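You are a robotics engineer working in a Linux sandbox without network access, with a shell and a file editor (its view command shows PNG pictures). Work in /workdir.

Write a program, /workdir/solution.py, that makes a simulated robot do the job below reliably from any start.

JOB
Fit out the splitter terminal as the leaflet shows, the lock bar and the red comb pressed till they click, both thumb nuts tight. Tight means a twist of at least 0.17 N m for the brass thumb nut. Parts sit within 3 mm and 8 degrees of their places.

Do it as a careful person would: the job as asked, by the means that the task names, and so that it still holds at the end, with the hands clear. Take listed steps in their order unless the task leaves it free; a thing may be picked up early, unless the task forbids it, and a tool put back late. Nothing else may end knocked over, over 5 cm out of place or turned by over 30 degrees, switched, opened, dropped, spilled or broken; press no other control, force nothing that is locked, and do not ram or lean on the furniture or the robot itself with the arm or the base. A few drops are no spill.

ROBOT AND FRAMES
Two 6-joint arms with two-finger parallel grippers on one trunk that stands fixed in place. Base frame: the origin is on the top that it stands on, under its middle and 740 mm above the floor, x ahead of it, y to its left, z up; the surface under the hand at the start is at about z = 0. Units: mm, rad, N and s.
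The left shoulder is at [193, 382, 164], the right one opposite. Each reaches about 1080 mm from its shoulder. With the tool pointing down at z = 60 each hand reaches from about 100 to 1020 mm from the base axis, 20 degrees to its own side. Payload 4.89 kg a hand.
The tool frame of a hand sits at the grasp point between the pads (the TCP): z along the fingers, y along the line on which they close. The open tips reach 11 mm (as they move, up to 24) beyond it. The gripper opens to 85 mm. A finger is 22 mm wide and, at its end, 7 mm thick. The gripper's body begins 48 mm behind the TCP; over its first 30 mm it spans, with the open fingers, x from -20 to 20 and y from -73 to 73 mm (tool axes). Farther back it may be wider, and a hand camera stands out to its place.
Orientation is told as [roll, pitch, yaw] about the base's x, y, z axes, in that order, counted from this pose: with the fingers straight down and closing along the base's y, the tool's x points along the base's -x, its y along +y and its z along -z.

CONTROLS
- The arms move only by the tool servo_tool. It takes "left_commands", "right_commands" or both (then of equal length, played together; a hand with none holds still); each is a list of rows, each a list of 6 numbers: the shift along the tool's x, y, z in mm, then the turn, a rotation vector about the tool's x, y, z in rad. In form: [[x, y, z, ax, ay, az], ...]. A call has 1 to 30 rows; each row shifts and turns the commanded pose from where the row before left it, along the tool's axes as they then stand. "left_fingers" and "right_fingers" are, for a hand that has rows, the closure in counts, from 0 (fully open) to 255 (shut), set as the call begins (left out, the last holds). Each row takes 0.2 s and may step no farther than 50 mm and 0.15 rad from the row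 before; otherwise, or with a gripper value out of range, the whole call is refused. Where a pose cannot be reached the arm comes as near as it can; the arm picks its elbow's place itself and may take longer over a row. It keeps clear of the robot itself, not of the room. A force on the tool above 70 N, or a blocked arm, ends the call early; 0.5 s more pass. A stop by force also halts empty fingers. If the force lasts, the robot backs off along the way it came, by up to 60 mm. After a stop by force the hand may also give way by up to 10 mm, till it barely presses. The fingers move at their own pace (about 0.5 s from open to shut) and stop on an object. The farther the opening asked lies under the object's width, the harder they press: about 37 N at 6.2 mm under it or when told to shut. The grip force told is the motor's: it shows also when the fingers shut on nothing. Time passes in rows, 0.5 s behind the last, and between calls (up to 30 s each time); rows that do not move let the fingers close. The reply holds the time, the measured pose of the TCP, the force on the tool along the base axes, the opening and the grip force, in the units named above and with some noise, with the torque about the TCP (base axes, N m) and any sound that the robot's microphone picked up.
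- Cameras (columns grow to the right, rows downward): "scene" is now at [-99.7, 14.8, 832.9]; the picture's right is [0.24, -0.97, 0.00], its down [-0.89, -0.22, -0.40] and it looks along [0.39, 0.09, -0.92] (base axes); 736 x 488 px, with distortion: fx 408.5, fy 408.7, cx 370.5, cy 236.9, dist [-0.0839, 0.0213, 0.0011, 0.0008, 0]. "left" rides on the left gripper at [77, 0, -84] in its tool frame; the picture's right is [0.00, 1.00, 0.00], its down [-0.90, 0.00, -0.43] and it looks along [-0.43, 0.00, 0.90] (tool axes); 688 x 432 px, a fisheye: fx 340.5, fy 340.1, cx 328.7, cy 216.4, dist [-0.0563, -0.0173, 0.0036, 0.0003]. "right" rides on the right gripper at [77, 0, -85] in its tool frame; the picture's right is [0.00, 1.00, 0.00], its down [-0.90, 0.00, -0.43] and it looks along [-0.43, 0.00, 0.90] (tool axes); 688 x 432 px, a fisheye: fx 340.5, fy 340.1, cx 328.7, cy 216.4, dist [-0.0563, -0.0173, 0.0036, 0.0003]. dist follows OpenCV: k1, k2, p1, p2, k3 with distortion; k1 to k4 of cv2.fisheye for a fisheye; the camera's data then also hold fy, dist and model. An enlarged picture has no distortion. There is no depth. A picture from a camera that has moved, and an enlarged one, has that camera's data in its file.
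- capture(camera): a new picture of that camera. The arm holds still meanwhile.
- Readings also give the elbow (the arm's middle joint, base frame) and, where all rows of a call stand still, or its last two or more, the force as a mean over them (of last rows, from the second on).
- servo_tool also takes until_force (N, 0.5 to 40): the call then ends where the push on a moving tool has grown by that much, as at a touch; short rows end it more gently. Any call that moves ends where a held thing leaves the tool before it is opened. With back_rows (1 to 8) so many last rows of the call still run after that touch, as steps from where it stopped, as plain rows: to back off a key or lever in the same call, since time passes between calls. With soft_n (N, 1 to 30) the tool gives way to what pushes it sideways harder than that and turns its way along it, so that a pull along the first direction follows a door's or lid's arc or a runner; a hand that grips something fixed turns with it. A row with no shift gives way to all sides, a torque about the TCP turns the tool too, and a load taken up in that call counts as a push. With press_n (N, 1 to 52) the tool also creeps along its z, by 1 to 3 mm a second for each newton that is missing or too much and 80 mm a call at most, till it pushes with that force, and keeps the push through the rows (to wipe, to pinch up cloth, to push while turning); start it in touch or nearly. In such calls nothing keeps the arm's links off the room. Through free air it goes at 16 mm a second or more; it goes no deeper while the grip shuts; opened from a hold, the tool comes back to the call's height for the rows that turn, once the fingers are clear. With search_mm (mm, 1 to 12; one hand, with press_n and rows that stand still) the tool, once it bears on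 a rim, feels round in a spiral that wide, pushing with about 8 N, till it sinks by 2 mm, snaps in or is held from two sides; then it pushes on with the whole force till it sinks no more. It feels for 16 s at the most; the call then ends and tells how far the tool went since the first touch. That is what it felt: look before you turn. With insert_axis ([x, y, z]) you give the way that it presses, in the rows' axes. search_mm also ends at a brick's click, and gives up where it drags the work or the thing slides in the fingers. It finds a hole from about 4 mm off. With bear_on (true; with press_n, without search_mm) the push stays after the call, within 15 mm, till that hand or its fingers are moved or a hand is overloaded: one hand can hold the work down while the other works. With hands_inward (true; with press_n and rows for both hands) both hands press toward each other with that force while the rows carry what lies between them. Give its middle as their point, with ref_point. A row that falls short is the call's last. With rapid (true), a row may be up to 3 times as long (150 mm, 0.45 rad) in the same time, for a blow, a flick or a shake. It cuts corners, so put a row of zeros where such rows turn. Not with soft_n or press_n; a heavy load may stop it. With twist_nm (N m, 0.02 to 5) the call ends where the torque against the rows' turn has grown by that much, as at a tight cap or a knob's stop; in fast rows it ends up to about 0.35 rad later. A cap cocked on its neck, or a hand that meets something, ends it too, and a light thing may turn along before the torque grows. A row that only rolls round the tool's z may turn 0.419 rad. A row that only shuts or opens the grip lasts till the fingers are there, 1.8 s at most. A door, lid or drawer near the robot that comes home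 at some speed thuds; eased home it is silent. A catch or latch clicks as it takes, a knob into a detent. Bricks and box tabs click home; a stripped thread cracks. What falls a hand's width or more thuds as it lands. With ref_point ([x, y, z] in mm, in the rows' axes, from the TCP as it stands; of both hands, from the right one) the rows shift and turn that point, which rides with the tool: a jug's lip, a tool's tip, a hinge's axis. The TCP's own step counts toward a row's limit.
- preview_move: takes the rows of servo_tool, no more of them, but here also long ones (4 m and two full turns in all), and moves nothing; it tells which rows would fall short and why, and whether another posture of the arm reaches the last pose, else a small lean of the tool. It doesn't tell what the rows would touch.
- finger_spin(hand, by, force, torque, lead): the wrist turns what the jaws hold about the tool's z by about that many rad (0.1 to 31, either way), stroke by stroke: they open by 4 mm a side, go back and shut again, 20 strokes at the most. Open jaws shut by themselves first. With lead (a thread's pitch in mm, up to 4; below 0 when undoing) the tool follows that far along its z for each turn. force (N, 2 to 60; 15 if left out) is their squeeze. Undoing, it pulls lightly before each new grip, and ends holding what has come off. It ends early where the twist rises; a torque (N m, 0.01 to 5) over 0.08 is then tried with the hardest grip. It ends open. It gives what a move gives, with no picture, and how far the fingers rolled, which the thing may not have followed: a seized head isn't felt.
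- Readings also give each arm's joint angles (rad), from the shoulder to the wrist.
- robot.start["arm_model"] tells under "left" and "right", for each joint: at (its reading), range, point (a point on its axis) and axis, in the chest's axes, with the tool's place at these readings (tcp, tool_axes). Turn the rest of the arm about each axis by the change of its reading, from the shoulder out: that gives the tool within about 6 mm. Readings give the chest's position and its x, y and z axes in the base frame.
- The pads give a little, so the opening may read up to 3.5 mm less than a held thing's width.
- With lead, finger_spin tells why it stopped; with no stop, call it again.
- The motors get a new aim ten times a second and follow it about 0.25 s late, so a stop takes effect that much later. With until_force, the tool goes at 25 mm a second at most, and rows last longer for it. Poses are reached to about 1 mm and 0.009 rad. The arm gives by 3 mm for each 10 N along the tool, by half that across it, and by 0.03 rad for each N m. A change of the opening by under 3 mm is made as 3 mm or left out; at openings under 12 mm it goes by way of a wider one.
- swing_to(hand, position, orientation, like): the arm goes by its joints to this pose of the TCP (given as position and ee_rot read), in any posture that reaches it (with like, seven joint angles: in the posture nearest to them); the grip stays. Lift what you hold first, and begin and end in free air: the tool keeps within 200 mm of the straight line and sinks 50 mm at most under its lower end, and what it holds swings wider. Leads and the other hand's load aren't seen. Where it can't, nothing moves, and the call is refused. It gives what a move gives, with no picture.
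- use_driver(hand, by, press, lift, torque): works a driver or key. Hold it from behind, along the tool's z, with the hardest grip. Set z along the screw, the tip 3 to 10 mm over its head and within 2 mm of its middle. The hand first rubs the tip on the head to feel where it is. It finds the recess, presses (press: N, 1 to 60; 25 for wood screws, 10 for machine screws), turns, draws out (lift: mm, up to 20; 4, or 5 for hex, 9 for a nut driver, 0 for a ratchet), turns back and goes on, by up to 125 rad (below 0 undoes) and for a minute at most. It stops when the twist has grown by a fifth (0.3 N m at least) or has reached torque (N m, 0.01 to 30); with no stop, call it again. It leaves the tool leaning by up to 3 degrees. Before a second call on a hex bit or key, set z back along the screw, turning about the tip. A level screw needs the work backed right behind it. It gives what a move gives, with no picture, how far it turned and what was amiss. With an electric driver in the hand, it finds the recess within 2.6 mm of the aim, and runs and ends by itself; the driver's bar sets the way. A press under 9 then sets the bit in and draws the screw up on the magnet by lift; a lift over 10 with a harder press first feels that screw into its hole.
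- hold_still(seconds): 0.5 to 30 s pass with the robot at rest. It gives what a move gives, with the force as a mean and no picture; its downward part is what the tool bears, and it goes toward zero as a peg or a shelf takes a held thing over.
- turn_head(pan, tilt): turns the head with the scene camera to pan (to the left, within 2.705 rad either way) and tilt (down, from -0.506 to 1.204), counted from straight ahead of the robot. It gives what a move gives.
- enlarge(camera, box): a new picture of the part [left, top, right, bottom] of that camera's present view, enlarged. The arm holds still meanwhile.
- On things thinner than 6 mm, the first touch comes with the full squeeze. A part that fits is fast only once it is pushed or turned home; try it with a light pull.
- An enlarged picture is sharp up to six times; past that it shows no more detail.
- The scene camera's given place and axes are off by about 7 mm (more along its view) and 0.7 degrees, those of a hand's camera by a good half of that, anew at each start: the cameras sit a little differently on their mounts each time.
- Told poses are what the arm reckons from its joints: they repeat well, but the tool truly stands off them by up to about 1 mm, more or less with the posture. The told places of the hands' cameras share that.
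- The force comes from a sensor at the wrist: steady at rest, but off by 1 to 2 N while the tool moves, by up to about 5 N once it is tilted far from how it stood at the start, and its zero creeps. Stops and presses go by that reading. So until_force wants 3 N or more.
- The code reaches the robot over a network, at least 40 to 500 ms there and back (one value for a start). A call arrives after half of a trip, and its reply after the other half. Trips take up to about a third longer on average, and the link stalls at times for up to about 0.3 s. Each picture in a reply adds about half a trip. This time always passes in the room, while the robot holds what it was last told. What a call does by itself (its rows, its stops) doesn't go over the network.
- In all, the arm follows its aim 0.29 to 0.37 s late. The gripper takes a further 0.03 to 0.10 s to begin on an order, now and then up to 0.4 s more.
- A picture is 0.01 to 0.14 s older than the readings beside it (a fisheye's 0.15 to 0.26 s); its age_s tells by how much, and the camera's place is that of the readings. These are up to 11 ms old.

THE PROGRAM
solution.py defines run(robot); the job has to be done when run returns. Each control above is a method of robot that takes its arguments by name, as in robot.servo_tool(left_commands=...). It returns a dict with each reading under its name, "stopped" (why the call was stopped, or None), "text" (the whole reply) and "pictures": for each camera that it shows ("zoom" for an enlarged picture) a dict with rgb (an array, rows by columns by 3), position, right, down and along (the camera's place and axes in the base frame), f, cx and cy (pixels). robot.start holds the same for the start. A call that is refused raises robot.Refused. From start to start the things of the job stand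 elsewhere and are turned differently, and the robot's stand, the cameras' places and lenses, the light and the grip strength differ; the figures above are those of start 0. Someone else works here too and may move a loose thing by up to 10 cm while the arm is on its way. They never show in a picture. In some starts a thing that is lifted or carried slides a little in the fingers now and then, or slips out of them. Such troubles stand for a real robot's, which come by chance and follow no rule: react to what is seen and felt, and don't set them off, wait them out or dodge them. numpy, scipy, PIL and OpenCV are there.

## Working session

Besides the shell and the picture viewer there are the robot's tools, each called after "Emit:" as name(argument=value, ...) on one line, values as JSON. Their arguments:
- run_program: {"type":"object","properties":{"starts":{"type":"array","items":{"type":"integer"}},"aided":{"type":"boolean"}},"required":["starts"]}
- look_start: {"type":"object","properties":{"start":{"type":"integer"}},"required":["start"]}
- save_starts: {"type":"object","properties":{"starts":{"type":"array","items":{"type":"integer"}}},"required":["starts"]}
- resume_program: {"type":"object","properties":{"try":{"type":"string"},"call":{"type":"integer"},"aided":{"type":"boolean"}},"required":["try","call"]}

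Start 0 reads:
time_s: 0.0
left_position: [300.5, 773.2, 326.3]
left_ee_rot: [0.0, 0.0, 0.0]
left_force: [0.0, 0.0, 0.0]
left_moment: [0.0, 0.0, 0.0]
left_gripper_width: 85.2
left_grip_force: 0.1
left_joint angles: [-1.293, -0.204, 0.0, 1.806, 1.602, 1.571, -1.293]
left_elbow: [43.0, 335.0, 579.9]
right_position: [475.6, -0.2, 290.3]
right_ee_rot: [0.002, 0.002, -0.004]
right_force: [0.0, 0.0, 0.0]
right_moment: [0.0, 0.0, 0.0]
right_gripper_width: 85.2
right_grip_force: 0.1
right_joint angles: [0.56, 0.204, 0.0, 1.491, 1.695, 1.567, 0.564]
right_elbow: [128.9, -368.1, 579.8]
chest position: [0.1, -0.1, 164.0]
chest axes: [[1.0, -0.0004, 0.0], [0.0004, 1.0, 0.0], [0.0, 0.0, 1.0]]
head pan, tilt: [0.239, 1.161]
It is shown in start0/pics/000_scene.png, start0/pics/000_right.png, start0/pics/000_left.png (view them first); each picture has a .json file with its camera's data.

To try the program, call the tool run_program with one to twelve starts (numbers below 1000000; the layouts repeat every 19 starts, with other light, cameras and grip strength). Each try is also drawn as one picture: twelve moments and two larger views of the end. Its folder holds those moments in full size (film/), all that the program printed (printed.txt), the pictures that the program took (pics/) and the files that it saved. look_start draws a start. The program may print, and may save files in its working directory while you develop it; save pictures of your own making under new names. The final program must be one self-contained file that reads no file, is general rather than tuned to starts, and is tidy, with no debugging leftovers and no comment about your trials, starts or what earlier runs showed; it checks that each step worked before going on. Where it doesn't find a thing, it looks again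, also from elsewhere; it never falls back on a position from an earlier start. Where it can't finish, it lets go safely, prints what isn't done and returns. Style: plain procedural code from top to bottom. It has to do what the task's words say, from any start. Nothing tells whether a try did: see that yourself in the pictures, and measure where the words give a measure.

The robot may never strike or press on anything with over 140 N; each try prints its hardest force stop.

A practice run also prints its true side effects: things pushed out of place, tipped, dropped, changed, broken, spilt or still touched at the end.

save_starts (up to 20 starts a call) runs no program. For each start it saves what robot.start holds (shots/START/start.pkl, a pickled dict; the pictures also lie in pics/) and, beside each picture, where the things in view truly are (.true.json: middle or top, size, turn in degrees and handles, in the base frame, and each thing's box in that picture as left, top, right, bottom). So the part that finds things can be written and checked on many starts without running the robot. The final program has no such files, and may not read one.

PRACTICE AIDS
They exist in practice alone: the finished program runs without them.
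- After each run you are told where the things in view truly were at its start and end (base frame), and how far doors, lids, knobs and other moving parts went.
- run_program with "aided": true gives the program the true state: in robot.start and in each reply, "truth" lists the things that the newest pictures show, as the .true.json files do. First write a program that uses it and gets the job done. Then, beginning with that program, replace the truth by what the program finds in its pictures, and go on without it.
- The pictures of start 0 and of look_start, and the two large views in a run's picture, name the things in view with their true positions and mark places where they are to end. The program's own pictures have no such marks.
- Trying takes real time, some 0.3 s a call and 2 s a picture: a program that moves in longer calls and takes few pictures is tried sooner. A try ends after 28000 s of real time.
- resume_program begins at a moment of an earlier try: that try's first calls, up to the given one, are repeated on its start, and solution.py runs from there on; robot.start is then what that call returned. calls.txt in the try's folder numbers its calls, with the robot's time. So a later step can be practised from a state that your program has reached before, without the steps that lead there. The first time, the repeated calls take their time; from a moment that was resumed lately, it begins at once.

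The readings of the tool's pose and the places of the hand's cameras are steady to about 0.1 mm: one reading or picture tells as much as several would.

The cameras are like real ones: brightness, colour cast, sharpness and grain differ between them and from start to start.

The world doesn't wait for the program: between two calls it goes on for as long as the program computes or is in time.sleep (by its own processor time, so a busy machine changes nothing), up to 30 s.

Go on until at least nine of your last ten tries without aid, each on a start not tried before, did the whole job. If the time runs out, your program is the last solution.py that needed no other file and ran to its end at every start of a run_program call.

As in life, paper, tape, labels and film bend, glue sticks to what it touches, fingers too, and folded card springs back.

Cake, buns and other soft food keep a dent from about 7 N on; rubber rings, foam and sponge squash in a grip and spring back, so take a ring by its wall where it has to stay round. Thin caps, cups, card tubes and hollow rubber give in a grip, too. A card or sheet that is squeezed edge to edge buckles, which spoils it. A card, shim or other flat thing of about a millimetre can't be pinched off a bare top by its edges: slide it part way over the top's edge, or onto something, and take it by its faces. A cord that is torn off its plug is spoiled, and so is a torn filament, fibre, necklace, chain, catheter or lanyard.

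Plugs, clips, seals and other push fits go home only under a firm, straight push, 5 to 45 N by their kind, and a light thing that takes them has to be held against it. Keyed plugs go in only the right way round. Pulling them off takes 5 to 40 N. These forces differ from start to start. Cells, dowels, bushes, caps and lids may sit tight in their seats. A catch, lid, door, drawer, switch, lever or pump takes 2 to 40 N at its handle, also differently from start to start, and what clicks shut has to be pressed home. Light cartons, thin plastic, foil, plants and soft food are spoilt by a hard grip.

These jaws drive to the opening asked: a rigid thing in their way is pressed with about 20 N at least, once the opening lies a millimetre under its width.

```bash
cd /workdir; ls -laR . | head -50; cat start0/pics/*.json; nproc; free -g; python3 -V
```

```text
.:
total 16
drwxr-xr-x  4 agent agent 4096 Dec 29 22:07 .
drwxr-xr-x 22 root  root  4096 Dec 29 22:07 ..
drwxr-xr-x  2 agent agent 4096 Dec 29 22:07 pics
drwxr-xr-x  3 agent agent 4096 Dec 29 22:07 start0

./pics:
total 8
drwxr-xr-x 2 agent agent 4096 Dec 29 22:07 .
drwxr-xr-x 4 agent agent 4096 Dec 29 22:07 ..

./start0:
total 12
drwxr-xr-x 3 agent agent 4096 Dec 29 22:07 .
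drwxr-xr-x 4 agent agent 4096 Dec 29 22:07 ..
drwxr-xr-x 2 agent agent 4096 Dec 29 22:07 pics

./start0/pics:
total 1428
drwxr-xr-x 2 agent agent   4096 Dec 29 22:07 .
drwxr-xr-x 3 agent agent   4096 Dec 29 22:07 ..
-rw-r--r-- 1 agent agent    267 Jan  1  1970 000_left.json
-rw-r--r-- 1 agent agent 483038 Jan  1  1970 000_left.png
-rw-r--r-- 1 agent agent    265 Jan  1  1970 000_right.json
-rw-r--r-- 1 agent agent 376817 Jan  1  1970 000_right.png
-rw-r--r-- 1 agent agent    271 Jan  1  1970 000_scene.json
-rw-r--r-- 1 agent agent 578939 Jan  1  1970 000_scene.png
{"position": [223.7, 773.5, 410.1], "right": [0.0, 1.0, -0.0005], "down": [0.9026, 0.0003, 0.4304], "along": [0.4304, -0.0005, -0.9026], "f": 340.5, "cx": 328.7, "cy": 216.4, "fy": 340.1, "dist": [-0.0563, -0.0173, 0.0036, 0.0003], "model": "fisheye", "age_s": 0.172}{"position": [398.1, 1.1, 376.0], "right": [0.0028, 1.0, 0.0018], "down": [0.9033, -0.0033, 0.429], "along": [0.4289, 0.0003, -0.9033], "f": 340.5, "cx": 328.7, "cy": 216.4, "fy": 340.1, "dist": [-0.0563, -0.0173, 0.0036, 0.0003], "model": "fisheye", "age_s": 0.26}{"position": [-99.7, 14.8, 832.9], "right": [0.2369, -0.9715, 0.0], "down": [-0.8911, -0.2173, -0.3983], "along": [0.387, 0.0944, -0.9172], "f": 408.5, "cx": 370.5, "cy": 236.9, "fy": 408.7, "dist": [-0.0839, 0.0213, 0.0011, 0.0008, 0], "model": "radial", "age_s": 0.104}2
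               total        used        free      shared  buff/cache   available
Mem:               3           0           3           0           0           3
Swap:              0           0           0
Python 3.13.15
```

View /workdir/start0/pics/000_scene.png

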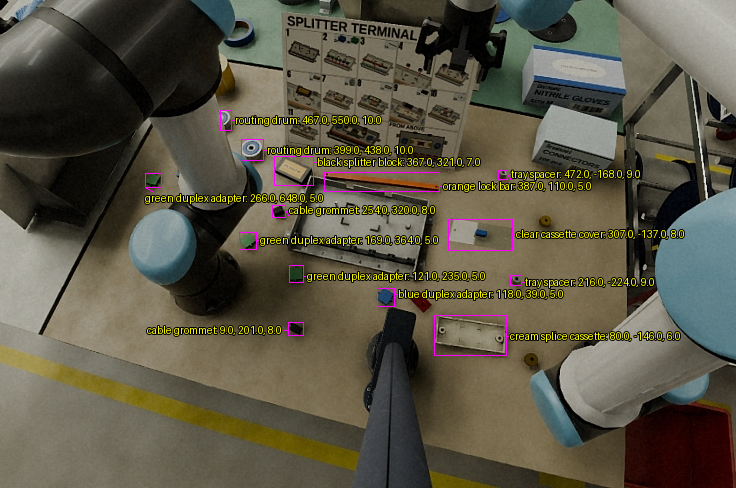

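View /workdir/start0/pics/000_right.png

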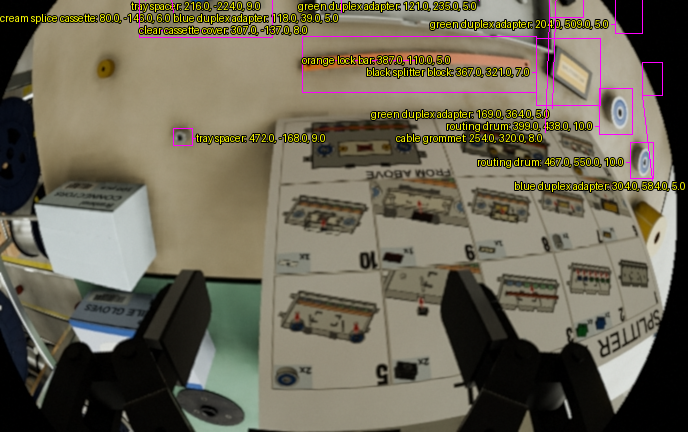

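View /workdir/start0/pics/000_left.png

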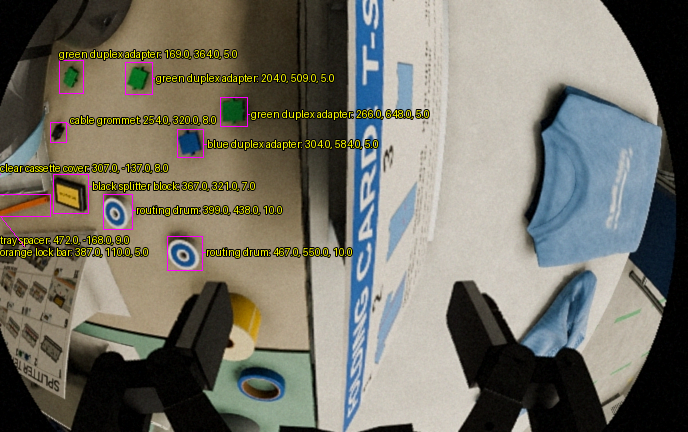

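Emit:
save_starts(starts=[0,1,2,3,4,5,6,7,8,9,10,11,12,13,14,15,16,17,18])

```text
shots/0: start.pkl, pics/000_scene.true.json, pics/000_right.true.json, pics/000_left.true.json
shots/1: start.pkl, pics/000_scene.true.json, pics/000_right.true.json, pics/000_left.true.json
shots/2: start.pkl, pics/000_scene.true.json, pics/000_right.true.json, pics/000_left.true.json
shots/3: start.pkl, pics/000_scene.true.json, pics/000_right.true.json, pics/000_left.true.json
shots/4: start.pkl, pics/000_scene.true.json, pics/000_right.true.json, pics/000_left.true.json
shots/5: start.pkl, pics/000_scene.true.json, pics/000_right.true.json, pics/000_left.true.json
shots/6: start.pkl, pics/000_scene.true.json, pics/000_right.true.json, pics/000_left.true.json
shots/7: start.pkl, pics/000_scene.true.json, pics/000_right.true.json, pics/000_left.true.json
shots/8: start.pkl, pics/000_scene.true.json, pics/000_right.true.json, pics/000_left.true.json
shots/9: start.pkl, pics/000_scene.true.json, pics/000_right.true.json, pics/000_left.true.json
shots/10: start.pkl, pics/000_scene.true.json, pics/000_right.true.json, pics/000_left.true.json
shots/11: start.pkl, pics/000_scene.true.json, pics/000_right.true.json, pics/000_left.true.json
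shots/12: start.pkl, pics/000_scene.true.json, pics/000_right.true.json, pics/000_left.true.json
shots/13: start.pkl, pics/000_scene.true.json, pics/000_right.true.json, pics/000_left.true.json
shots/14: start.pkl, pics/000_scene.true.json, pics/000_right.true.json, pics/000_left.true.json
shots/15: start.pkl, pics/000_scene.true.json, pics/000_right.true.json, pics/000_left.true.json
shots/16: start.pkl, pics/000_scene.true.json, pics/000_right.true.json, pics/000_left.true.json
shots/17: start.pkl, pics/000_scene.true.json, pics/000_right.true.json, pics/000_left.true.json
shots/18: start.pkl, pics/000_scene.true.json, pics/000_right.true.json, pics/000_left.true.json
```

```bash
cd /workdir; ls -R shots | head -30; cat shots/0/pics/*scene*.true.json; pip list 2>/dev/null
```

```text
shots:
0
1
10
11
12
13
14
15
16
17
18
2
3
4
5
6
7
8
9

shots/0:
pics
start.pkl

shots/0/pics:
000_left.json
000_left.png
000_left.true.json
000_right.json
{"time_s": 0.0, "things": [{"name": "black splitter block", "centre": [367.0, 321.0, 7.0], "size": [80.0, 46.0, 14.0], "yaw": 76.0, "tilt": 0, "foot_top_z": [0.0, 14.0], "box": [274, 156, 313, 185]}, {"name": "green duplex adapter", "centre": [204.0, 509.0, 5.0], "size": [35.0, 27.0, 9.0], "yaw": 152.0, "tilt": 0, "foot_top_z": [0.0, 9.0]}, {"name": "green duplex adapter", "centre": [169.0, 364.0, 5.0], "size": [35.0, 27.0, 9.0], "yaw": 51.0, "tilt": 0, "foot_top_z": [0.0, 9.0], "box": [239, 232, 256, 249]}, {"name": "green duplex adapter", "centre": [121.0, 235.0, 5.0], "size": [35.0, 27.0, 9.0], "yaw": 17.0, "tilt": 0, "foot_top_z": [0.0, 9.0], "box": [289, 265, 303, 282]}, {"name": "green duplex adapter", "centre": [266.0, 648.0, 5.0], "size": [35.0, 27.0, 9.0], "yaw": -1.0, "tilt": 0, "foot_top_z": [0.0, 9.0], "box": [145, 173, 161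, 187]}, {"name": "blue duplex adapter", "centre": [304.0, 584.0, 5.0], "size": [35.0, 27.0, 9.0], "yaw": -170.0, "tilt": 0, "foot_top_z": [0.0, 9.0]}, {"name": "blue duplex adapter", "centre": [118.0, 39.0, 5.0], "size": [35.0, 27.0, 9.0], "yaw": 71.0, "tilt": 0, "foot_top_z": [0.0, 9.0], "box": [377, 288, 394, 306]}, {"name": "routing drum", "centre": [399.0, 438.0, 10.0], "size": [52.0, 52.0, 20.0], "yaw": -151.0, "tilt": 0, "foot_top_z": [0.0, 20.0], "box": [241, 139, 263, 160]}, {"name": "cable grommet", "centre": [9.0, 201.0, 8.0], "size": [24.0, 14.0, 16.0], "yaw": 78.0, "tilt": 0, "foot_top_z": [0.0, 16.0], "box": [288, 322, 303, 335]}, {"name": "tray spacer", "centre": [472.0, -168.0, 9.0], "size": [16.0, 16.0, 18.0], "yaw": -99.0, "tilt": 0, "foot_top_z": [0.0, 18.0], "box": [498, 170, 507, 179]}, {"name": "routing drum", "centre": [467.0, 550.0, 10.0], "size": [52.0, 52.0, 20.0], "yaw": 18.0, "tilt": 0, "foot_top_z": [0.0, 20.0], "box": [220, 110, 231, 130]}, {"name": "cable grommet", "centre": [254.0, 320.0, 8.0], "size": [24.0, 14.0, 16.0], "yaw": 130.0, "tilt": 0, "foot_top_z": [0.0, 16.0], "box": [272, 205, 285, 217]}, {"name": "tray spacer", "centre": [216.0, -224.0, 9.0], "size": [16.0, 16.0, 18.0], "yaw": -40.0, "tilt": 0, "foot_top_z": [0.0, 18.0], "box": [510, 275, 521, 285]}, {"name": "cream splice cassette", "centre": [80.0, -146.0, 6.0], "size": [140.0, 56.0, 11.0], "yaw": -85.0, "tilt": 0, "foot_top_z": [0.0, 11.0], "box": [434, 315, 506, 355]}, {"name": "clear cassette cover", "centre": [307.0, -137.0, 8.0], "size": [140.0, 56.0, 15.0], "yaw": -87.0, "tilt": 0, "foot_top_z": [0.0, 15.0], "box": [448, 219, 512, 250]}, {"name": "orange lock bar", "centre": [387.0, 110.0, 5.0], "size": [270.0, 12.0, 10.0], "yaw": -84.0, "tilt": 0, "foot_top_z": [0.0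, 10.0], "box": [324, 172, 439, 191]}]}
```

```bash
cd /workdir; python3 -c "
import json,glob
for s in range(19):
    T={}
    for c in ['scene','left','right']:
        for t in json.load(open(f'shots/{s}/pics/000_{c}.true.json'))['things']:
            T[(t['name'],tuple(t['centre']))]=t
    if s<2:
        print(s,len(T))
        for k in sorted(T): print('  ',{a:b for a,b in T[k].items() if a!='box'})
    else: print(s,len(T), sorted(set(k[0] for k in T)) if s<4 else '')
"
```

```text
0 16
   {'name': 'black splitter block', 'centre': [367.0, 321.0, 7.0], 'size': [80.0, 46.0, 14.0], 'yaw': 76.0, 'tilt': 0, 'foot_top_z': [0.0, 14.0]}
   {'name': 'blue duplex adapter', 'centre': [118.0, 39.0, 5.0], 'size': [35.0, 27.0, 9.0], 'yaw': 71.0, 'tilt': 0, 'foot_top_z': [0.0, 9.0]}
   {'name': 'blue duplex adapter', 'centre': [304.0, 584.0, 5.0], 'size': [35.0, 27.0, 9.0], 'yaw': -170.0, 'tilt': 0, 'foot_top_z': [0.0, 9.0]}
   {'name': 'cable grommet', 'centre': [9.0, 201.0, 8.0], 'size': [24.0, 14.0, 16.0], 'yaw': 78.0, 'tilt': 0, 'foot_top_z': [0.0, 16.0]}
   {'name': 'cable grommet', 'centre': [254.0, 320.0, 8.0], 'size': [24.0, 14.0, 16.0], 'yaw': 130.0, 'tilt': 0, 'foot_top_z': [0.0, 16.0]}
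   {'name': 'clear cassette cover', 'centre': [307.0, -137.0, 8.0], 'size': [140.0, 56.0, 15.0], 'yaw': -87.0, 'tilt': 0, 'foot_top_z': [0.0, 15.0]}
   {'name': 'cream splice cassette', 'centre': [80.0, -146.0, 6.0], 'size': [140.0, 56.0, 11.0], 'yaw': -85.0, 'tilt': 0, 'foot_top_z': [0.0, 11.0]}
   {'name': 'green duplex adapter', 'centre': [121.0, 235.0, 5.0], 'size': [35.0, 27.0, 9.0], 'yaw': 17.0, 'tilt': 0, 'foot_top_z': [0.0, 9.0]}
   {'name': 'green duplex adapter', 'centre': [169.0, 364.0, 5.0], 'size': [35.0, 27.0, 9.0], 'yaw': 51.0, 'tilt': 0, 'foot_top_z': [0.0, 9.0]}
   {'name': 'green duplex adapter', 'centre': [204.0, 509.0, 5.0], 'size': [35.0, 27.0, 9.0], 'yaw': 152.0, 'tilt': 0, 'foot_top_z': [0.0, 9.0]}
   {'name': 'green duplex adapter', 'centre': [266.0, 648.0, 5.0], 'size': [35.0, 27.0, 9.0], 'yaw': -1.0, 'tilt': 0, 'foot_top_z': [0.0, 9.0]}
   {'name': 'orange lock bar', 'centre': [387.0, 110.0, 5.0], 'size': [270.0, 12.0, 10.0], 'yaw': -84.0, 'tilt': 0, 'foot_top_z': [0.0, 10.0]}
   {'name': 'routing drum', 'centre': [399.0, 438.0, 10.0], 'size': [52.0, 52.0, 20.0], 'yaw': -151.0, 'tilt': 0, 'foot_top_z': [0.0, 20.0]}
   {'name': 'routing drum', 'centre': [467.0, 550.0, 10.0], 'size': [52.0, 52.0, 20.0], 'yaw': 18.0, 'tilt': 0, 'foot_top_z': [0.0, 20.0]}
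   {'name': 'tray spacer', 'centre': [216.0, -224.0, 9.0], 'size': [16.0, 16.0, 18.0], 'yaw': -40.0, 'tilt': 0, 'foot_top_z': [0.0, 18.0]}
   {'name': 'tray spacer', 'centre': [472.0, -168.0, 9.0], 'size': [16.0, 16.0, 18.0], 'yaw': -99.0, 'tilt': 0, 'foot_top_z': [0.0, 18.0]}
1 16
   {'name': 'black splitter block', 'centre': [373.0, 363.0, 7.0], 'size': [80.0, 46.0, 14.0], 'yaw': -141.0, 'tilt': 0, 'foot_top_z': [0.0, 14.0]}
   {'name': 'blue duplex adapter', 'centre': [182.0, -35.0, 5.0], 'size': [35.0, 27.0, 9.0], 'yaw': -100.0, 'tilt': 0, 'foot_top_z': [0.0, 9.0]}
   {'name': 'blue duplex adapter', 'centre': [558.0, 362.0, 5.0], 'size': [35.0, 27.0, 9.0], 'yaw': 164.0, 'tilt': 0, 'foot_top_z': [0.0, 9.0]}
   {'name': 'cable grommet', 'centre': [114.0, 274.0, 8.0], 'size': [24.0, 14.0, 16.0], 'yaw': 146.0, 'tilt': 0, 'foot_top_z': [0.0, 16.0]}
   {'name': 'cable grommet', 'centre': [249.0, 302.0, 8.0], 'size': [24.0, 14.0, 16.0], 'yaw': 48.0, 'tilt': 0, 'foot_top_z': [0.0, 16.0]}
   {'name': 'clear cassette cover', 'centre': [296.0, -390.0, 8.0], 'size': [140.0, 56.0, 15.0], 'yaw': -83.0, 'tilt': 0, 'foot_top_z': [0.0, 15.0]}
   {'name': 'cream splice cassette', 'centre': [100.0, -181.0, 6.0], 'size': [140.0, 56.0, 11.0], 'yaw': -6.0, 'tilt': 0, 'foot_top_z': [0.0, 11.0]}
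   {'name': 'green duplex adapter', 'centre': [154.0, 191.0, 5.0], 'size': [35.0, 27.0, 9.0], 'yaw': 54.0, 'tilt': 0, 'foot_top_z': [0.0, 9.0]}
   {'name': 'green duplex adapter', 'centre': [230.0, 217.0, 5.0], 'size': [35.0, 27.0, 9.0], 'yaw': -124.0, 'tilt': 0, 'foot_top_z': [0.0, 9.0]}
   {'name': 'green duplex adapter', 'centre': [269.0, 145.0, 5.0], 'size': [35.0, 27.0, 9.0], 'yaw': -68.0, 'tilt': 0, 'foot_top_z': [0.0, 9.0]}
   {'name': 'green duplex adapter', 'centre': [430.0, 235.0, 5.0], 'size': [35.0, 27.0, 9.0], 'yaw': 157.0, 'tilt': 0, 'foot_top_z': [0.0, 9.0]}
   {'name': 'orange lock bar', 'centre': [454.0, -41.0, 5.0], 'size': [270.0, 12.0, 10.0], 'yaw': -79.0, 'tilt': 0, 'foot_top_z': [0.0, 10.0]}
   {'name': 'routing drum', 'centre': [184.0, 80.0, 10.0], 'size': [52.0, 52.0, 20.0], 'yaw': 29.0, 'tilt': 0, 'foot_top_z': [0.0, 20.0]}
   {'name': 'routing drum', 'centre': [342.0, 181.0, 10.0], 'size': [52.0, 52.0, 20.0], 'yaw': 130.0, 'tilt': 0, 'foot_top_z': [0.0, 20.0]}
   {'name': 'tray spacer', 'centre': [358.0, -503.0, 9.0], 'size': [16.0, 16.0, 18.0], 'yaw': -58.0, 'tilt': 0, 'foot_top_z': [0.0, 18.0]}
   {'name': 'tray spacer', 'centre': [404.0, -447.0, 9.0], 'size': [16.0, 16.0, 18.0], 'yaw': -135.0, 'tilt': 0, 'foot_top_z': [0.0, 18.0]}
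2 16 ['black splitter block', 'blue duplex adapter', 'cable grommet', 'clear cassette cover', 'cream splice cassette', 'green duplex adapter', 'orange lock bar', 'routing drum', 'tray spacer']
3 16 ['black splitter block', 'blue duplex adapter', 'cable grommet', 'clear cassette cover', 'cream splice cassette', 'green duplex adapter', 'orange lock bar', 'routing drum', 'tray spacer']
4 16 
5 16 
6 16 
7 16 
8 16 
9 16 
10 16 
11 16 
12 16 
13 16 
14 16 
15 16 
16 16 
17 16 
18 16 
```

```bash
cd /workdir; cat > solution.py <<'E'
import numpy as np
from PIL import Image
def run(robot):
    print([ (t['name'],t['centre']) for t in robot.start.get('truth',[])] if isinstance(robot.start.get('truth'),list) else robot.start.get('truth'))
    # move right hand out of the way
    r=robot.servo_tool(right_commands=[[10,-40,-10,0,0,0]]*8)
    print(r['text']); print(r.keys(), r['pictures'].keys())
    for box in ([275,5,485,145],[275,20,385,95],[370,20,480,95],[275,70,385,145],[370,70,480,145],[275,110,385,185],[370,110,480,185],[270,165,450,290],[280,175,370,245],[355,185,445,255],[275,215,365,280],[350,220,440,290],[370,280,450,330],[425,300,550,385],[440,200,560,290]):
        r=robot.enlarge(camera='scene',box=box)
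        print(box, r['text'], {k:(v if k!='rgb' else v.shape) for k,v in r['pictures']['zoom'].items()})
E
```

```text
(no output)
```

Emit:
run_program(starts=[0], aided=true)

```text
start 0: the program ran to its end; ended at 4 s after 16 calls; force stops 0; side effects: none; picture: runs/002_start0/film.png
truly, at the start (base frame, mm): black splitter block middle [367.0, 321.0, 7.0], turned 76.0 degrees; green duplex adapter middle [204.0, 509.0, 5.0], turned 152.0 degrees; green duplex adapter middle [169.0, 364.0, 5.0], turned 51.0 degrees; green duplex adapter middle [121.0, 235.0, 5.0], turned 17.0 degrees; green duplex adapter middle [266.0, 648.0, 5.0], turned -1.0 degrees; blue duplex adapter middle [304.0, 584.0, 5.0], turned -170.0 degrees; blue duplex adapter middle [118.0, 39.0, 5.0], turned 71.0 degrees; routing drum middle [399.0, 438.0, 10.0], turned -151.0 degrees; cable grommet middle [9.0, 201.0, 8.0], turned 78.0 degrees; tray spacer middle [472.0, -168.0, 9.0], turned -99.0 degrees; routing drum middle [467.0, 550.0, 10.0], turned 18.0 degrees; cable grommet middle [254.0, 320.0, 8.0], turned 130.0 degrees; tray spacer middle [216.0, -224.0, 9.0], turned -40.0 degrees; cream splice cassette middle [80.0, -146.0, 6.0], turned -85.0 degrees; clear cassette cover middle [307.0, -137.0, 8.0], turned -87.0 degrees; orange lock bar middle [387.0, 110.0, 5.0], turned -84.0 degrees
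truly, at the end (base frame, mm): black splitter block middle [367.0, 321.0, 7.0], turned 76.0 degrees; green duplex adapter middle [204.0, 509.0, 5.0], turned 152.0 degrees; green duplex adapter middle [169.0, 364.0, 5.0], turned 51.0 degrees; green duplex adapter middle [121.0, 235.0, 5.0], turned 17.0 degrees; green duplex adapter middle [266.0, 648.0, 5.0], turned -1.0 degrees; blue duplex adapter middle [304.0, 584.0, 5.0], turned -170.0 degrees; blue duplex adapter middle [118.0, 39.0, 5.0], turned 71.0 degrees; routing drum middle [399.0, 438.0, 10.0], turned -151.0 degrees; cable grommet middle [9.0, 201.0, 8.0], turned 78.0 degrees; tray spacer middle [472.0, -168.0, 9.0], turned -99.0 degrees; routing drum middle [467.0, 550.0, 10.0], turned 18.0 degrees; cable grommet middle [254.0, 320.0, 8.0], turned 130.0 degrees; tray spacer middle [216.0, -224.0, 9.0], turned -40.0 degrees; cream splice cassette middle [80.0, -146.0, 6.0], turned -85.0 degrees; clear cassette cover middle [307.0, -137.0, 8.0], turned -87.0 degrees; orange lock bar middle [387.0, 110.0, 5.0], turned -84.0 degrees
osition': array([-99.7,  14.8, 832.9]), 'right': array([ 0.2373, -0.9714,  0.    ]), 'down': array([-0.891 , -0.2177, -0.3983]), 'along': array([ 0.3869,  0.0945, -0.9172]), 'f': 1578.9, 'cx': 409.3, 'cy': 280.1, 'age_s': 0.102, 'rgb': (486, 736, 3)}
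[280, 175, 370, 245] 6.91 times; it has an f, cx and cy of its own {'position': array([-99.7,  14.8, 832.9]), 'right': array([ 0.2373, -0.9714,  0.    ]), 'down': array([-0.891 , -0.2177, -0.3983]), 'along': array([ 0.3869,  0.0945, -0.9172]), 'f': 2821.1, 'cx': 684.5, 'cy': 430.1, 'age_s': 0.099, 'rgb': (486, 736, 3)}
[355, 185, 445, 255] 6.92 times; it has an f, cx and cy of its own {'position': array([-99.7,  14.8, 832.9]), 'right': array([ 0.2373, -0.9714,  0.    ]), 'down': array([-0.891 , -0.2177, -0.3983]), 'along': array([ 0.3869,  0.0945, -0.9172]), 'f': 2828.3, 'cx': 162.8, 'cy': 360.7, 'age_s': 0.116, 'rgb': (486, 736, 3)}
[275, 215, 365, 280] 7.45 times; it has an f, cx and cy of its own {'position': array([-99.7,  14.8, 832.9]), 'right': array([ 0.2373, -0.9714,  0.    ]), 'down': array([-0.891 , -0.2177, -0.3983]), 'along': array([ 0.3869,  0.0945, -0.9172]), 'f': 3045.3, 'cx': 746.7, 'cy': 163.8, 'age_s': 0.112, 'rgb': (486, 736, 3)}
[350, 220, 440, 290] 6.93 times; it has an f, cx and cy of its own {'position': array([-99.7,  14.8, 832.9]), 'right': array([ 0.2373, -0.9714,  0.    ]), 'down': array([-0.891 , -0.2177, -0.3983]), 'along': array([ 0.3869,  0.0945, -0.9172]), 'f': 2831.9, 'cx': 197.5, 'cy': 117.7, 'age_s': 0.109, 'rgb': (486, 736, 3)}
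[370, 280, 450, 330] 9.14 times; it has an f, cx and cy of its own {'position': array([-99.7,  14.8, 832.9]), 'right': array([ 0.2373, -0.9714,  0.    ]), 'down': array([-0.891 , -0.2177, -0.3983]), 'along': array([ 0.3869,  0.0945, -0.9172]), 'f': 3733.4, 'cx': 4.8, 'cy': -381.8, 'age_s': 0.095, 'rgb': (486, 736, 3)}
[425, 300, 550, 385] 5.50 times; it has an f, cx and cy of its own {'position': array([-99.7,  14.8, 832.9]), 'right': array([ 0.2373, -0.9714,  0.    ]), 'down': array([-0.891 , -0.2177, -0.3983]), 'along': array([ 0.3869,  0.0945, -0.9172]), 'f': 2247.8, 'cx': -288.2, 'cy': -347.8, 'age_s': 0.102, 'rgb': (486, 736, 3)}
[440, 200, 560, 290] 5.31 times; it has an f, cx and cy of its own {'position': array([-99.7,  14.8, 832.9]), 'right': array([ 0.2373, -0.9714,  0.    ]), 'down': array([-0.891 , -0.2177, -0.3983]), 'along': array([ 0.3869,  0.0945, -0.9172]), 'f': 2171.0, 'cx': -329.6, 'cy': 199.9, 'age_s': 0.099, 'rgb': (486, 736, 3)}
```

```bash
cd /workdir; ls -R runs/002_start0; head -c 3000 runs/002_start0/printed.txt; cat runs/002_start0/calls.txt
```

```text
runs/002_start0:
calls.txt
film
film.png
pics
printed.txt
solution.py

runs/002_start0/film:
00_0s.png
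01_0s.png
02_0s.png
03_0s.png
04_0s.png
05_0s.png
06_4s.png
07_4s.png
08_4s.png
09_4s.png
10_4s.png
11_4s.png

runs/002_start0/pics:
000_left.json
000_left.png
000_right.json
000_right.png
000_scene.json
000_scene.png
002_zoom.json
002_zoom.png
003_zoom.json
003_zoom.png
004_zoom.json
004_zoom.png
005_zoom.json
005_zoom.png
006_zoom.json
006_zoom.png
007_zoom.json
007_zoom.png
008_zoom.json
008_zoom.png
009_zoom.json
009_zoom.png
010_zoom.json
010_zoom.png
011_zoom.json
011_zoom.png
012_zoom.json
012_zoom.png
013_zoom.json
013_zoom.png
014_zoom.json
014_zoom.png
015_zoom.json
015_zoom.png
016_zoom.json
016_zoom.png
[('black splitter block', [367.0, 321.0, 7.0]), ('green duplex adapter', [204.0, 509.0, 5.0]), ('green duplex adapter', [169.0, 364.0, 5.0]), ('green duplex adapter', [121.0, 235.0, 5.0]), ('green duplex adapter', [266.0, 648.0, 5.0]), ('blue duplex adapter', [304.0, 584.0, 5.0]), ('blue duplex adapter', [118.0, 39.0, 5.0]), ('routing drum', [399.0, 438.0, 10.0]), ('cable grommet', [9.0, 201.0, 8.0]), ('tray spacer', [472.0, -168.0, 9.0]), ('routing drum', [467.0, 550.0, 10.0]), ('cable grommet', [254.0, 320.0, 8.0]), ('tray spacer', [216.0, -224.0, 9.0]), ('cream splice cassette', [80.0, -146.0, 6.0]), ('clear cassette cover', [307.0, -137.0, 8.0]), ('orange lock bar', [387.0, 110.0, 5.0])]
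time_s: 2.3
left_position: [300.2, 773.3, 326.3]
left_ee_rot: [0.0, 0.0, 0.0]
left_force: [-0.4, 0.1, -0.7]
left_moment: [-0.01, -0.07, 0.0]
left_gripper_width: 85.2
left_grip_force: 0.2
left_joint angles: [-1.293, -0.204, 0.0, 1.806, 1.602, 1.571, -1.295]
left_elbow: [43.0, 335.0, 579.9]
right_position: [394.8, -320.1, 369.8]
right_ee_rot: [0.007, -0.004, -0.003]
right_force: [0.0, 0.5, -0.2]
right_moment: [-0.07, 0.0, -0.03]
right_gripper_width: 85.2
right_grip_force: 0.0
right_joint angles: [-0.11, -0.403, 0.0, 1.829, 1.428, 1.562, -0.106]
right_elbow: [-105.0, -395.0, 555.0]
right joints allow a turn about the tool's z of: [3.142, -2.967]
chest position: [0.1, -0.1, 164.0]
chest axes: [[1.0, -0.0001, 0.0], [0.0001, 1.0, 0.0], [0.0, 0.0, 1.0]]
head pan, tilt: [0.239, 1.161]
dict_keys(['stopped', 'text', 'time_s', 'left_position', 'left_ee_rot', 'left_force', 'left_moment', 'left_gripper_width', 'left_grip_force', 'left_joint angles', 'left_elbow', 'right_position', 'right_ee_rot', 'right_force', 'right_moment', 'right_gripper_width', 'right_grip_force', 'right_joint angles', 'right_elbow', "right joints allow a turn about the tool's z of", 'chest position', 'chest axes', 'head pan, tilt', 'truth', 'pictures']) dict_keys([])
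[275, 5, 485, 145] 3.30 times; it has an f, cx and cy of its own {'position': array([-99.8,  14.8, 832.9]), 'right': array([ 0.2372, -0.9715,  0.    ]), 'down': array([-0.8911, -0.2176, -0.3983]), 'along': array([ 0.3869,  0.0945, -0.9172]), 'f': 1347.3, 'cx': 335.7, 'cy': 790.8, 'age_s': 0.096, 'rgb': (486, 736, 3)}
[275, 20, 385, 95] 6.09 times; it has an f, cx and cy of its own {'position': array([-99.7,  14.8, 832.9]), 'right': array([ 0.2373, -0.9714,  0.    ]), 'down': array([-0.8911, -0.2176, -0.3983]), 'along': array([ 0.3869,  0.0945, -0.9172]), 'f': 2486.6, 'cx': 622.5, 'cy': 1359.5, 'age_s': 0.126, 'rgb': (486, 736, 3)}
[370, 20, 480, 95] 6.08 times; it has an f, cx and cy of its own {'position': array([-99.7,  14.8, 832.9]), 'right': array([ 0.2373, -0.9714,  0.    ]), 'down': array([-0.891 , -0.2177, -0.3983]), 'along': array([ 0.3869,  0.0945, -0.9172]), 'f': 2483.8, 'cx': 27.2, 'cy': 1358.5, 'age_s': 0.099, 'rgb': (486, 736, 3)}
[275, 70, 385, 145] 6.24 times; it has an f, cx and cy of its own {'position': array([-99.7,  1 2.3 s servo_tool
2 2.4 s enlarge
3 2.5 s enlarge
4 2.6 s enlarge
5 2.8 s enlarge
6 2.9 s enlarge
7 3.0 s enlarge
8 3.2 s enlarge
9 3.3 s enlarge
10 3.4 s enlarge
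11 3.6 s enlarge
12 3.7 s enlarge
13 3.8 s enlarge
14 4.0 s enlarge
15 4.1 s enlarge
16 4.2 s enlarge
```

View /workdir/runs/002_start0/film.png

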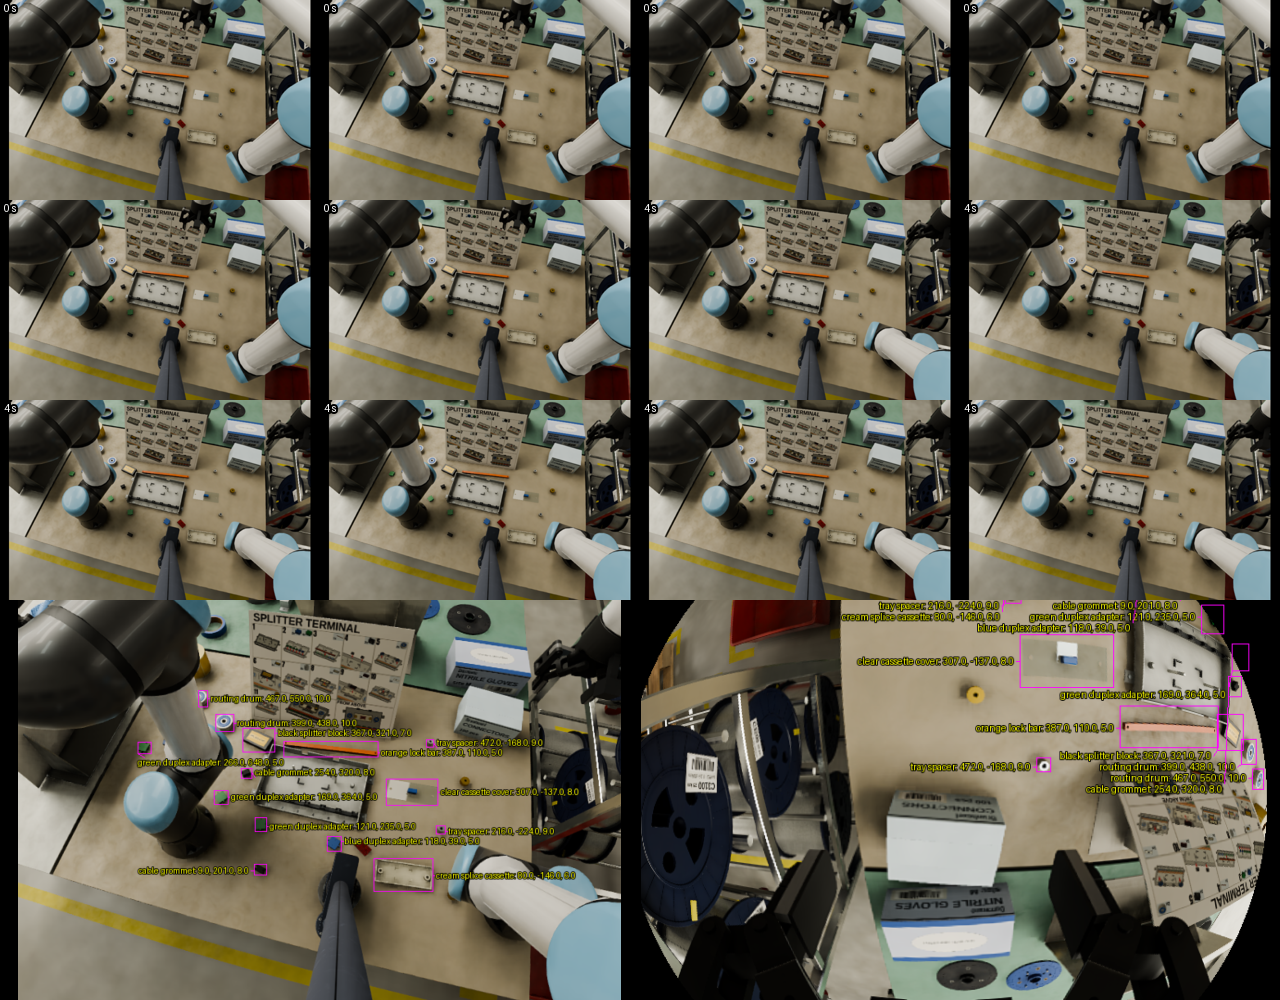

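View /workdir/runs/002_start0/pics/002_zoom.png

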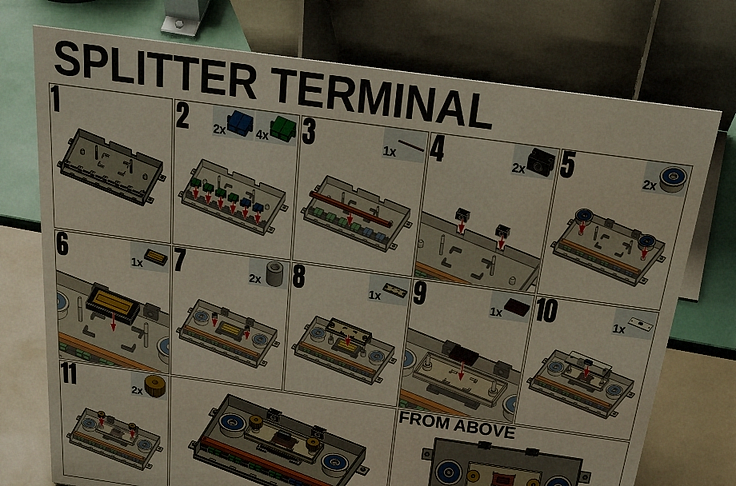

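```bash
cd /workdir; mkdir -p v tools; cat > tools/mont.py <<'E'
import sys
from PIL import Image
out=sys.argv[1]; cols=int(sys.argv[2]); sc=float(sys.argv[3]); fs=sys.argv[4:]
ims=[Image.open(f).convert('RGB') for f in fs]
ims=[i.resize((int(i.width*sc),int(i.height*sc)),Image.LANCZOS) for i in ims]
w=max(i.width for i in ims);h=max(i.height for i in ims)
M=Image.new('RGB',(w*cols,h*((len(ims)+cols-1)//cols)))
for k,i in enumerate(ims): M.paste(i,(w*(k%cols),h*(k//cols)))
M.save(out)
E
P=runs/002_start0/pics; python3 tools/mont.py v/a.png 2 1 $P/00[3-6]_zoom.png;  python3 tools/mont.py v/b.png 2 1 $P/00[7-9]_zoom.png $P/014_zoom.png
```

```text
(no output)
```

View /workdir/v/a.png

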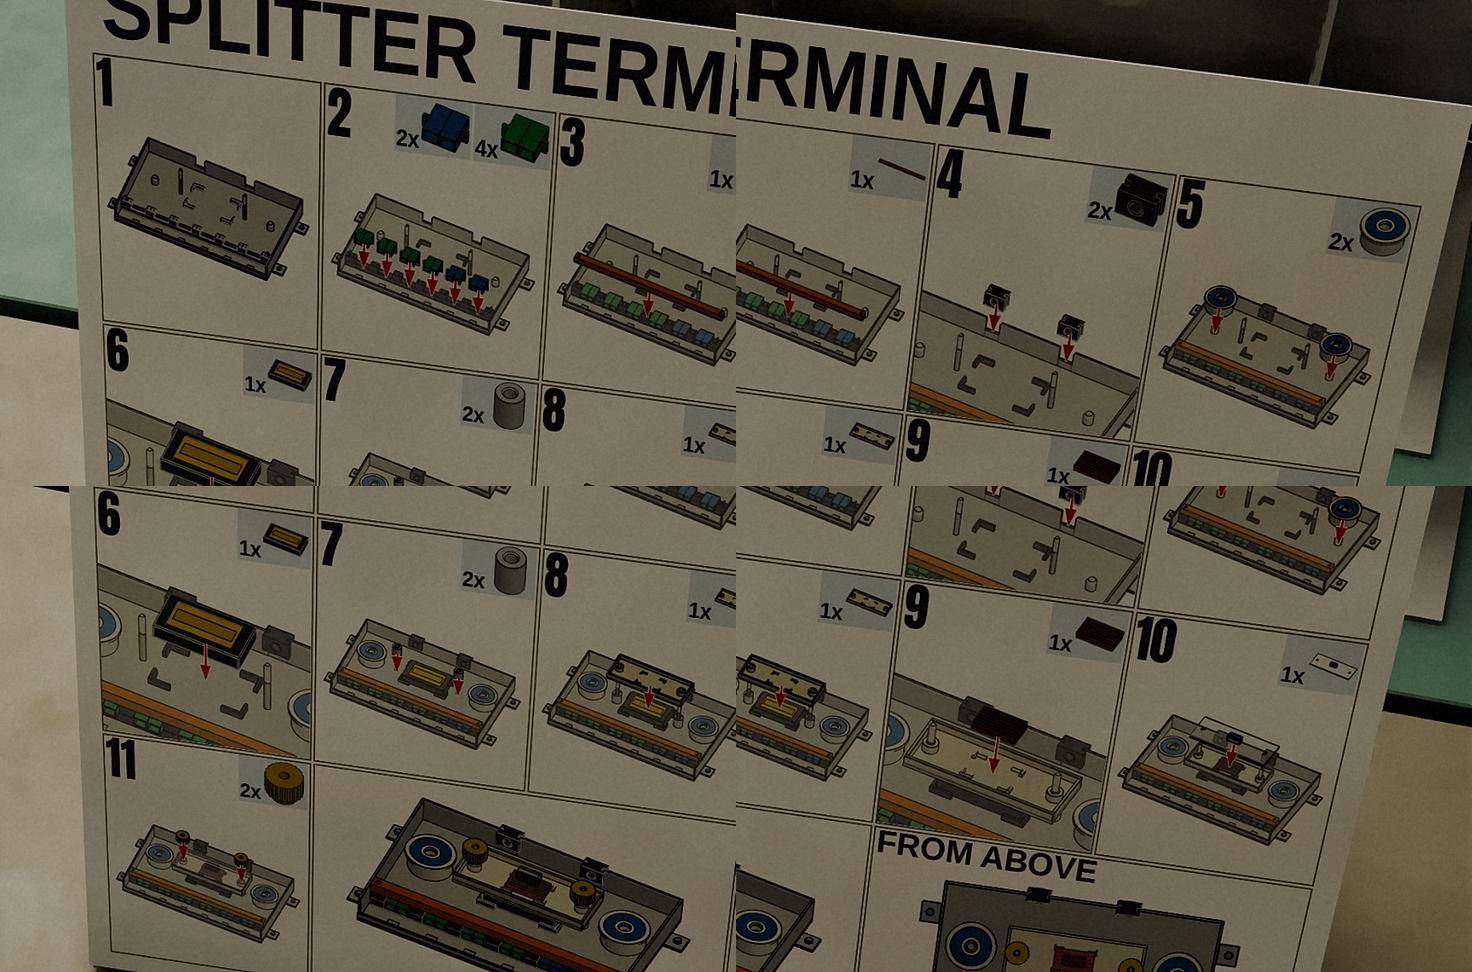

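View /workdir/v/b.png

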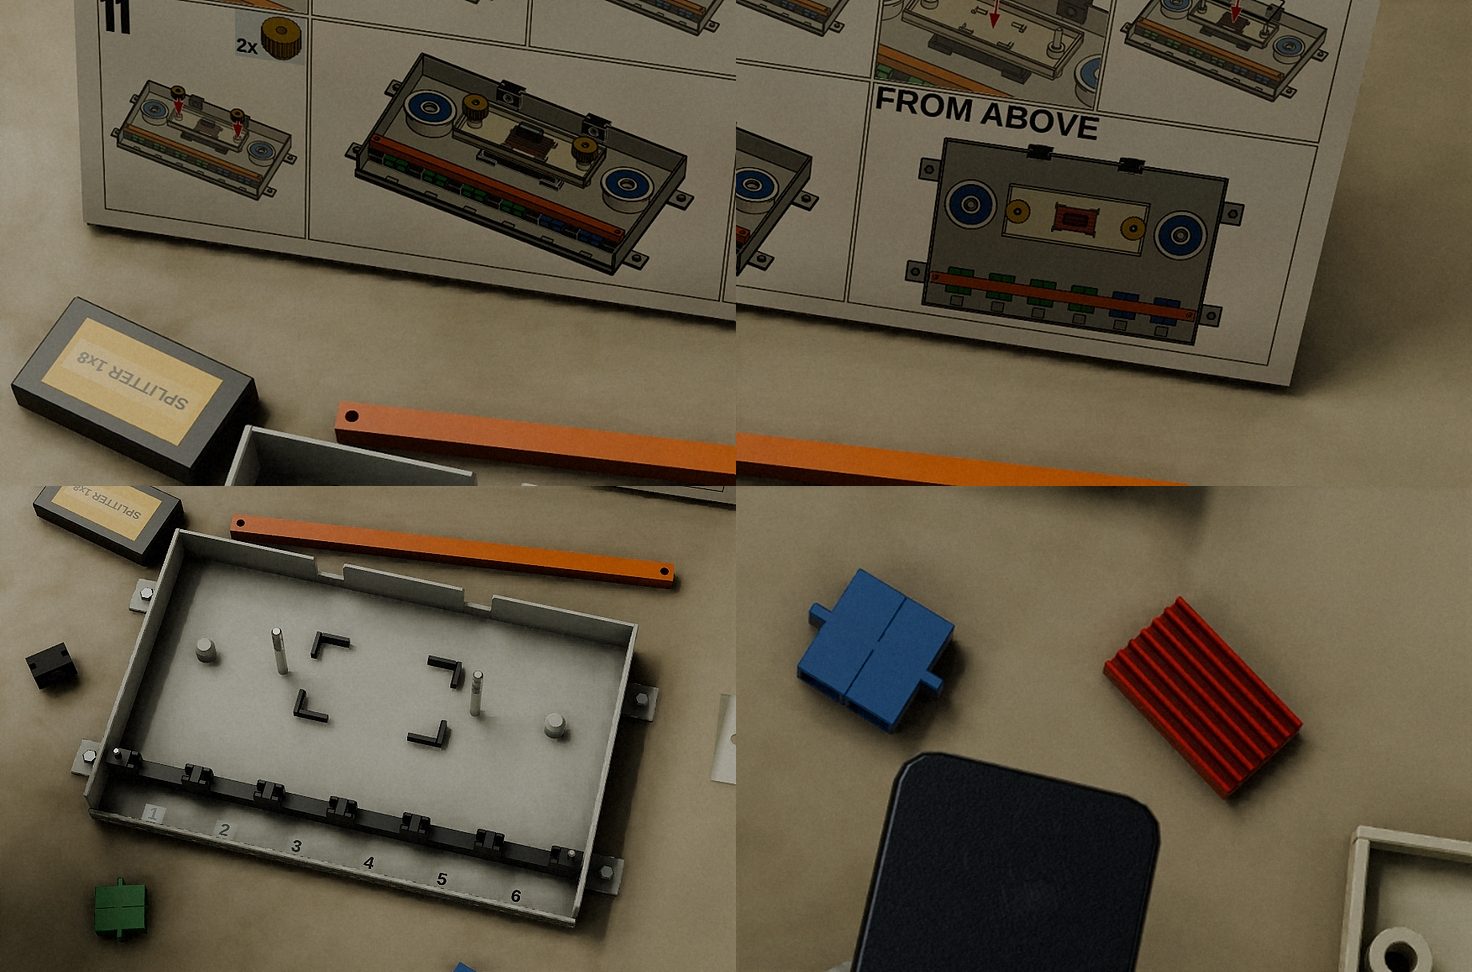

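```bash
cd /workdir; P=runs/002_start0/pics; python3 tools/mont.py v/a.png 2 1 $P/01[0-3]_zoom.png;  python3 tools/mont.py v/b.png 2 1 $P/01[56]_zoom.png; python3 tools/mont.py v/c.png 2 1 shots/{1,2,3,4,5,6}/pics/000_scene.png;  python3 tools/mont.py v/d.png 2 1 shots/{7,8,9,10,11,12}/pics/000_scene.png; python3 tools/mont.py v/e.png 2 1 shots/{13,14,15,16,17,18}/pics/000_scene.png
```

```text
(no output)
```

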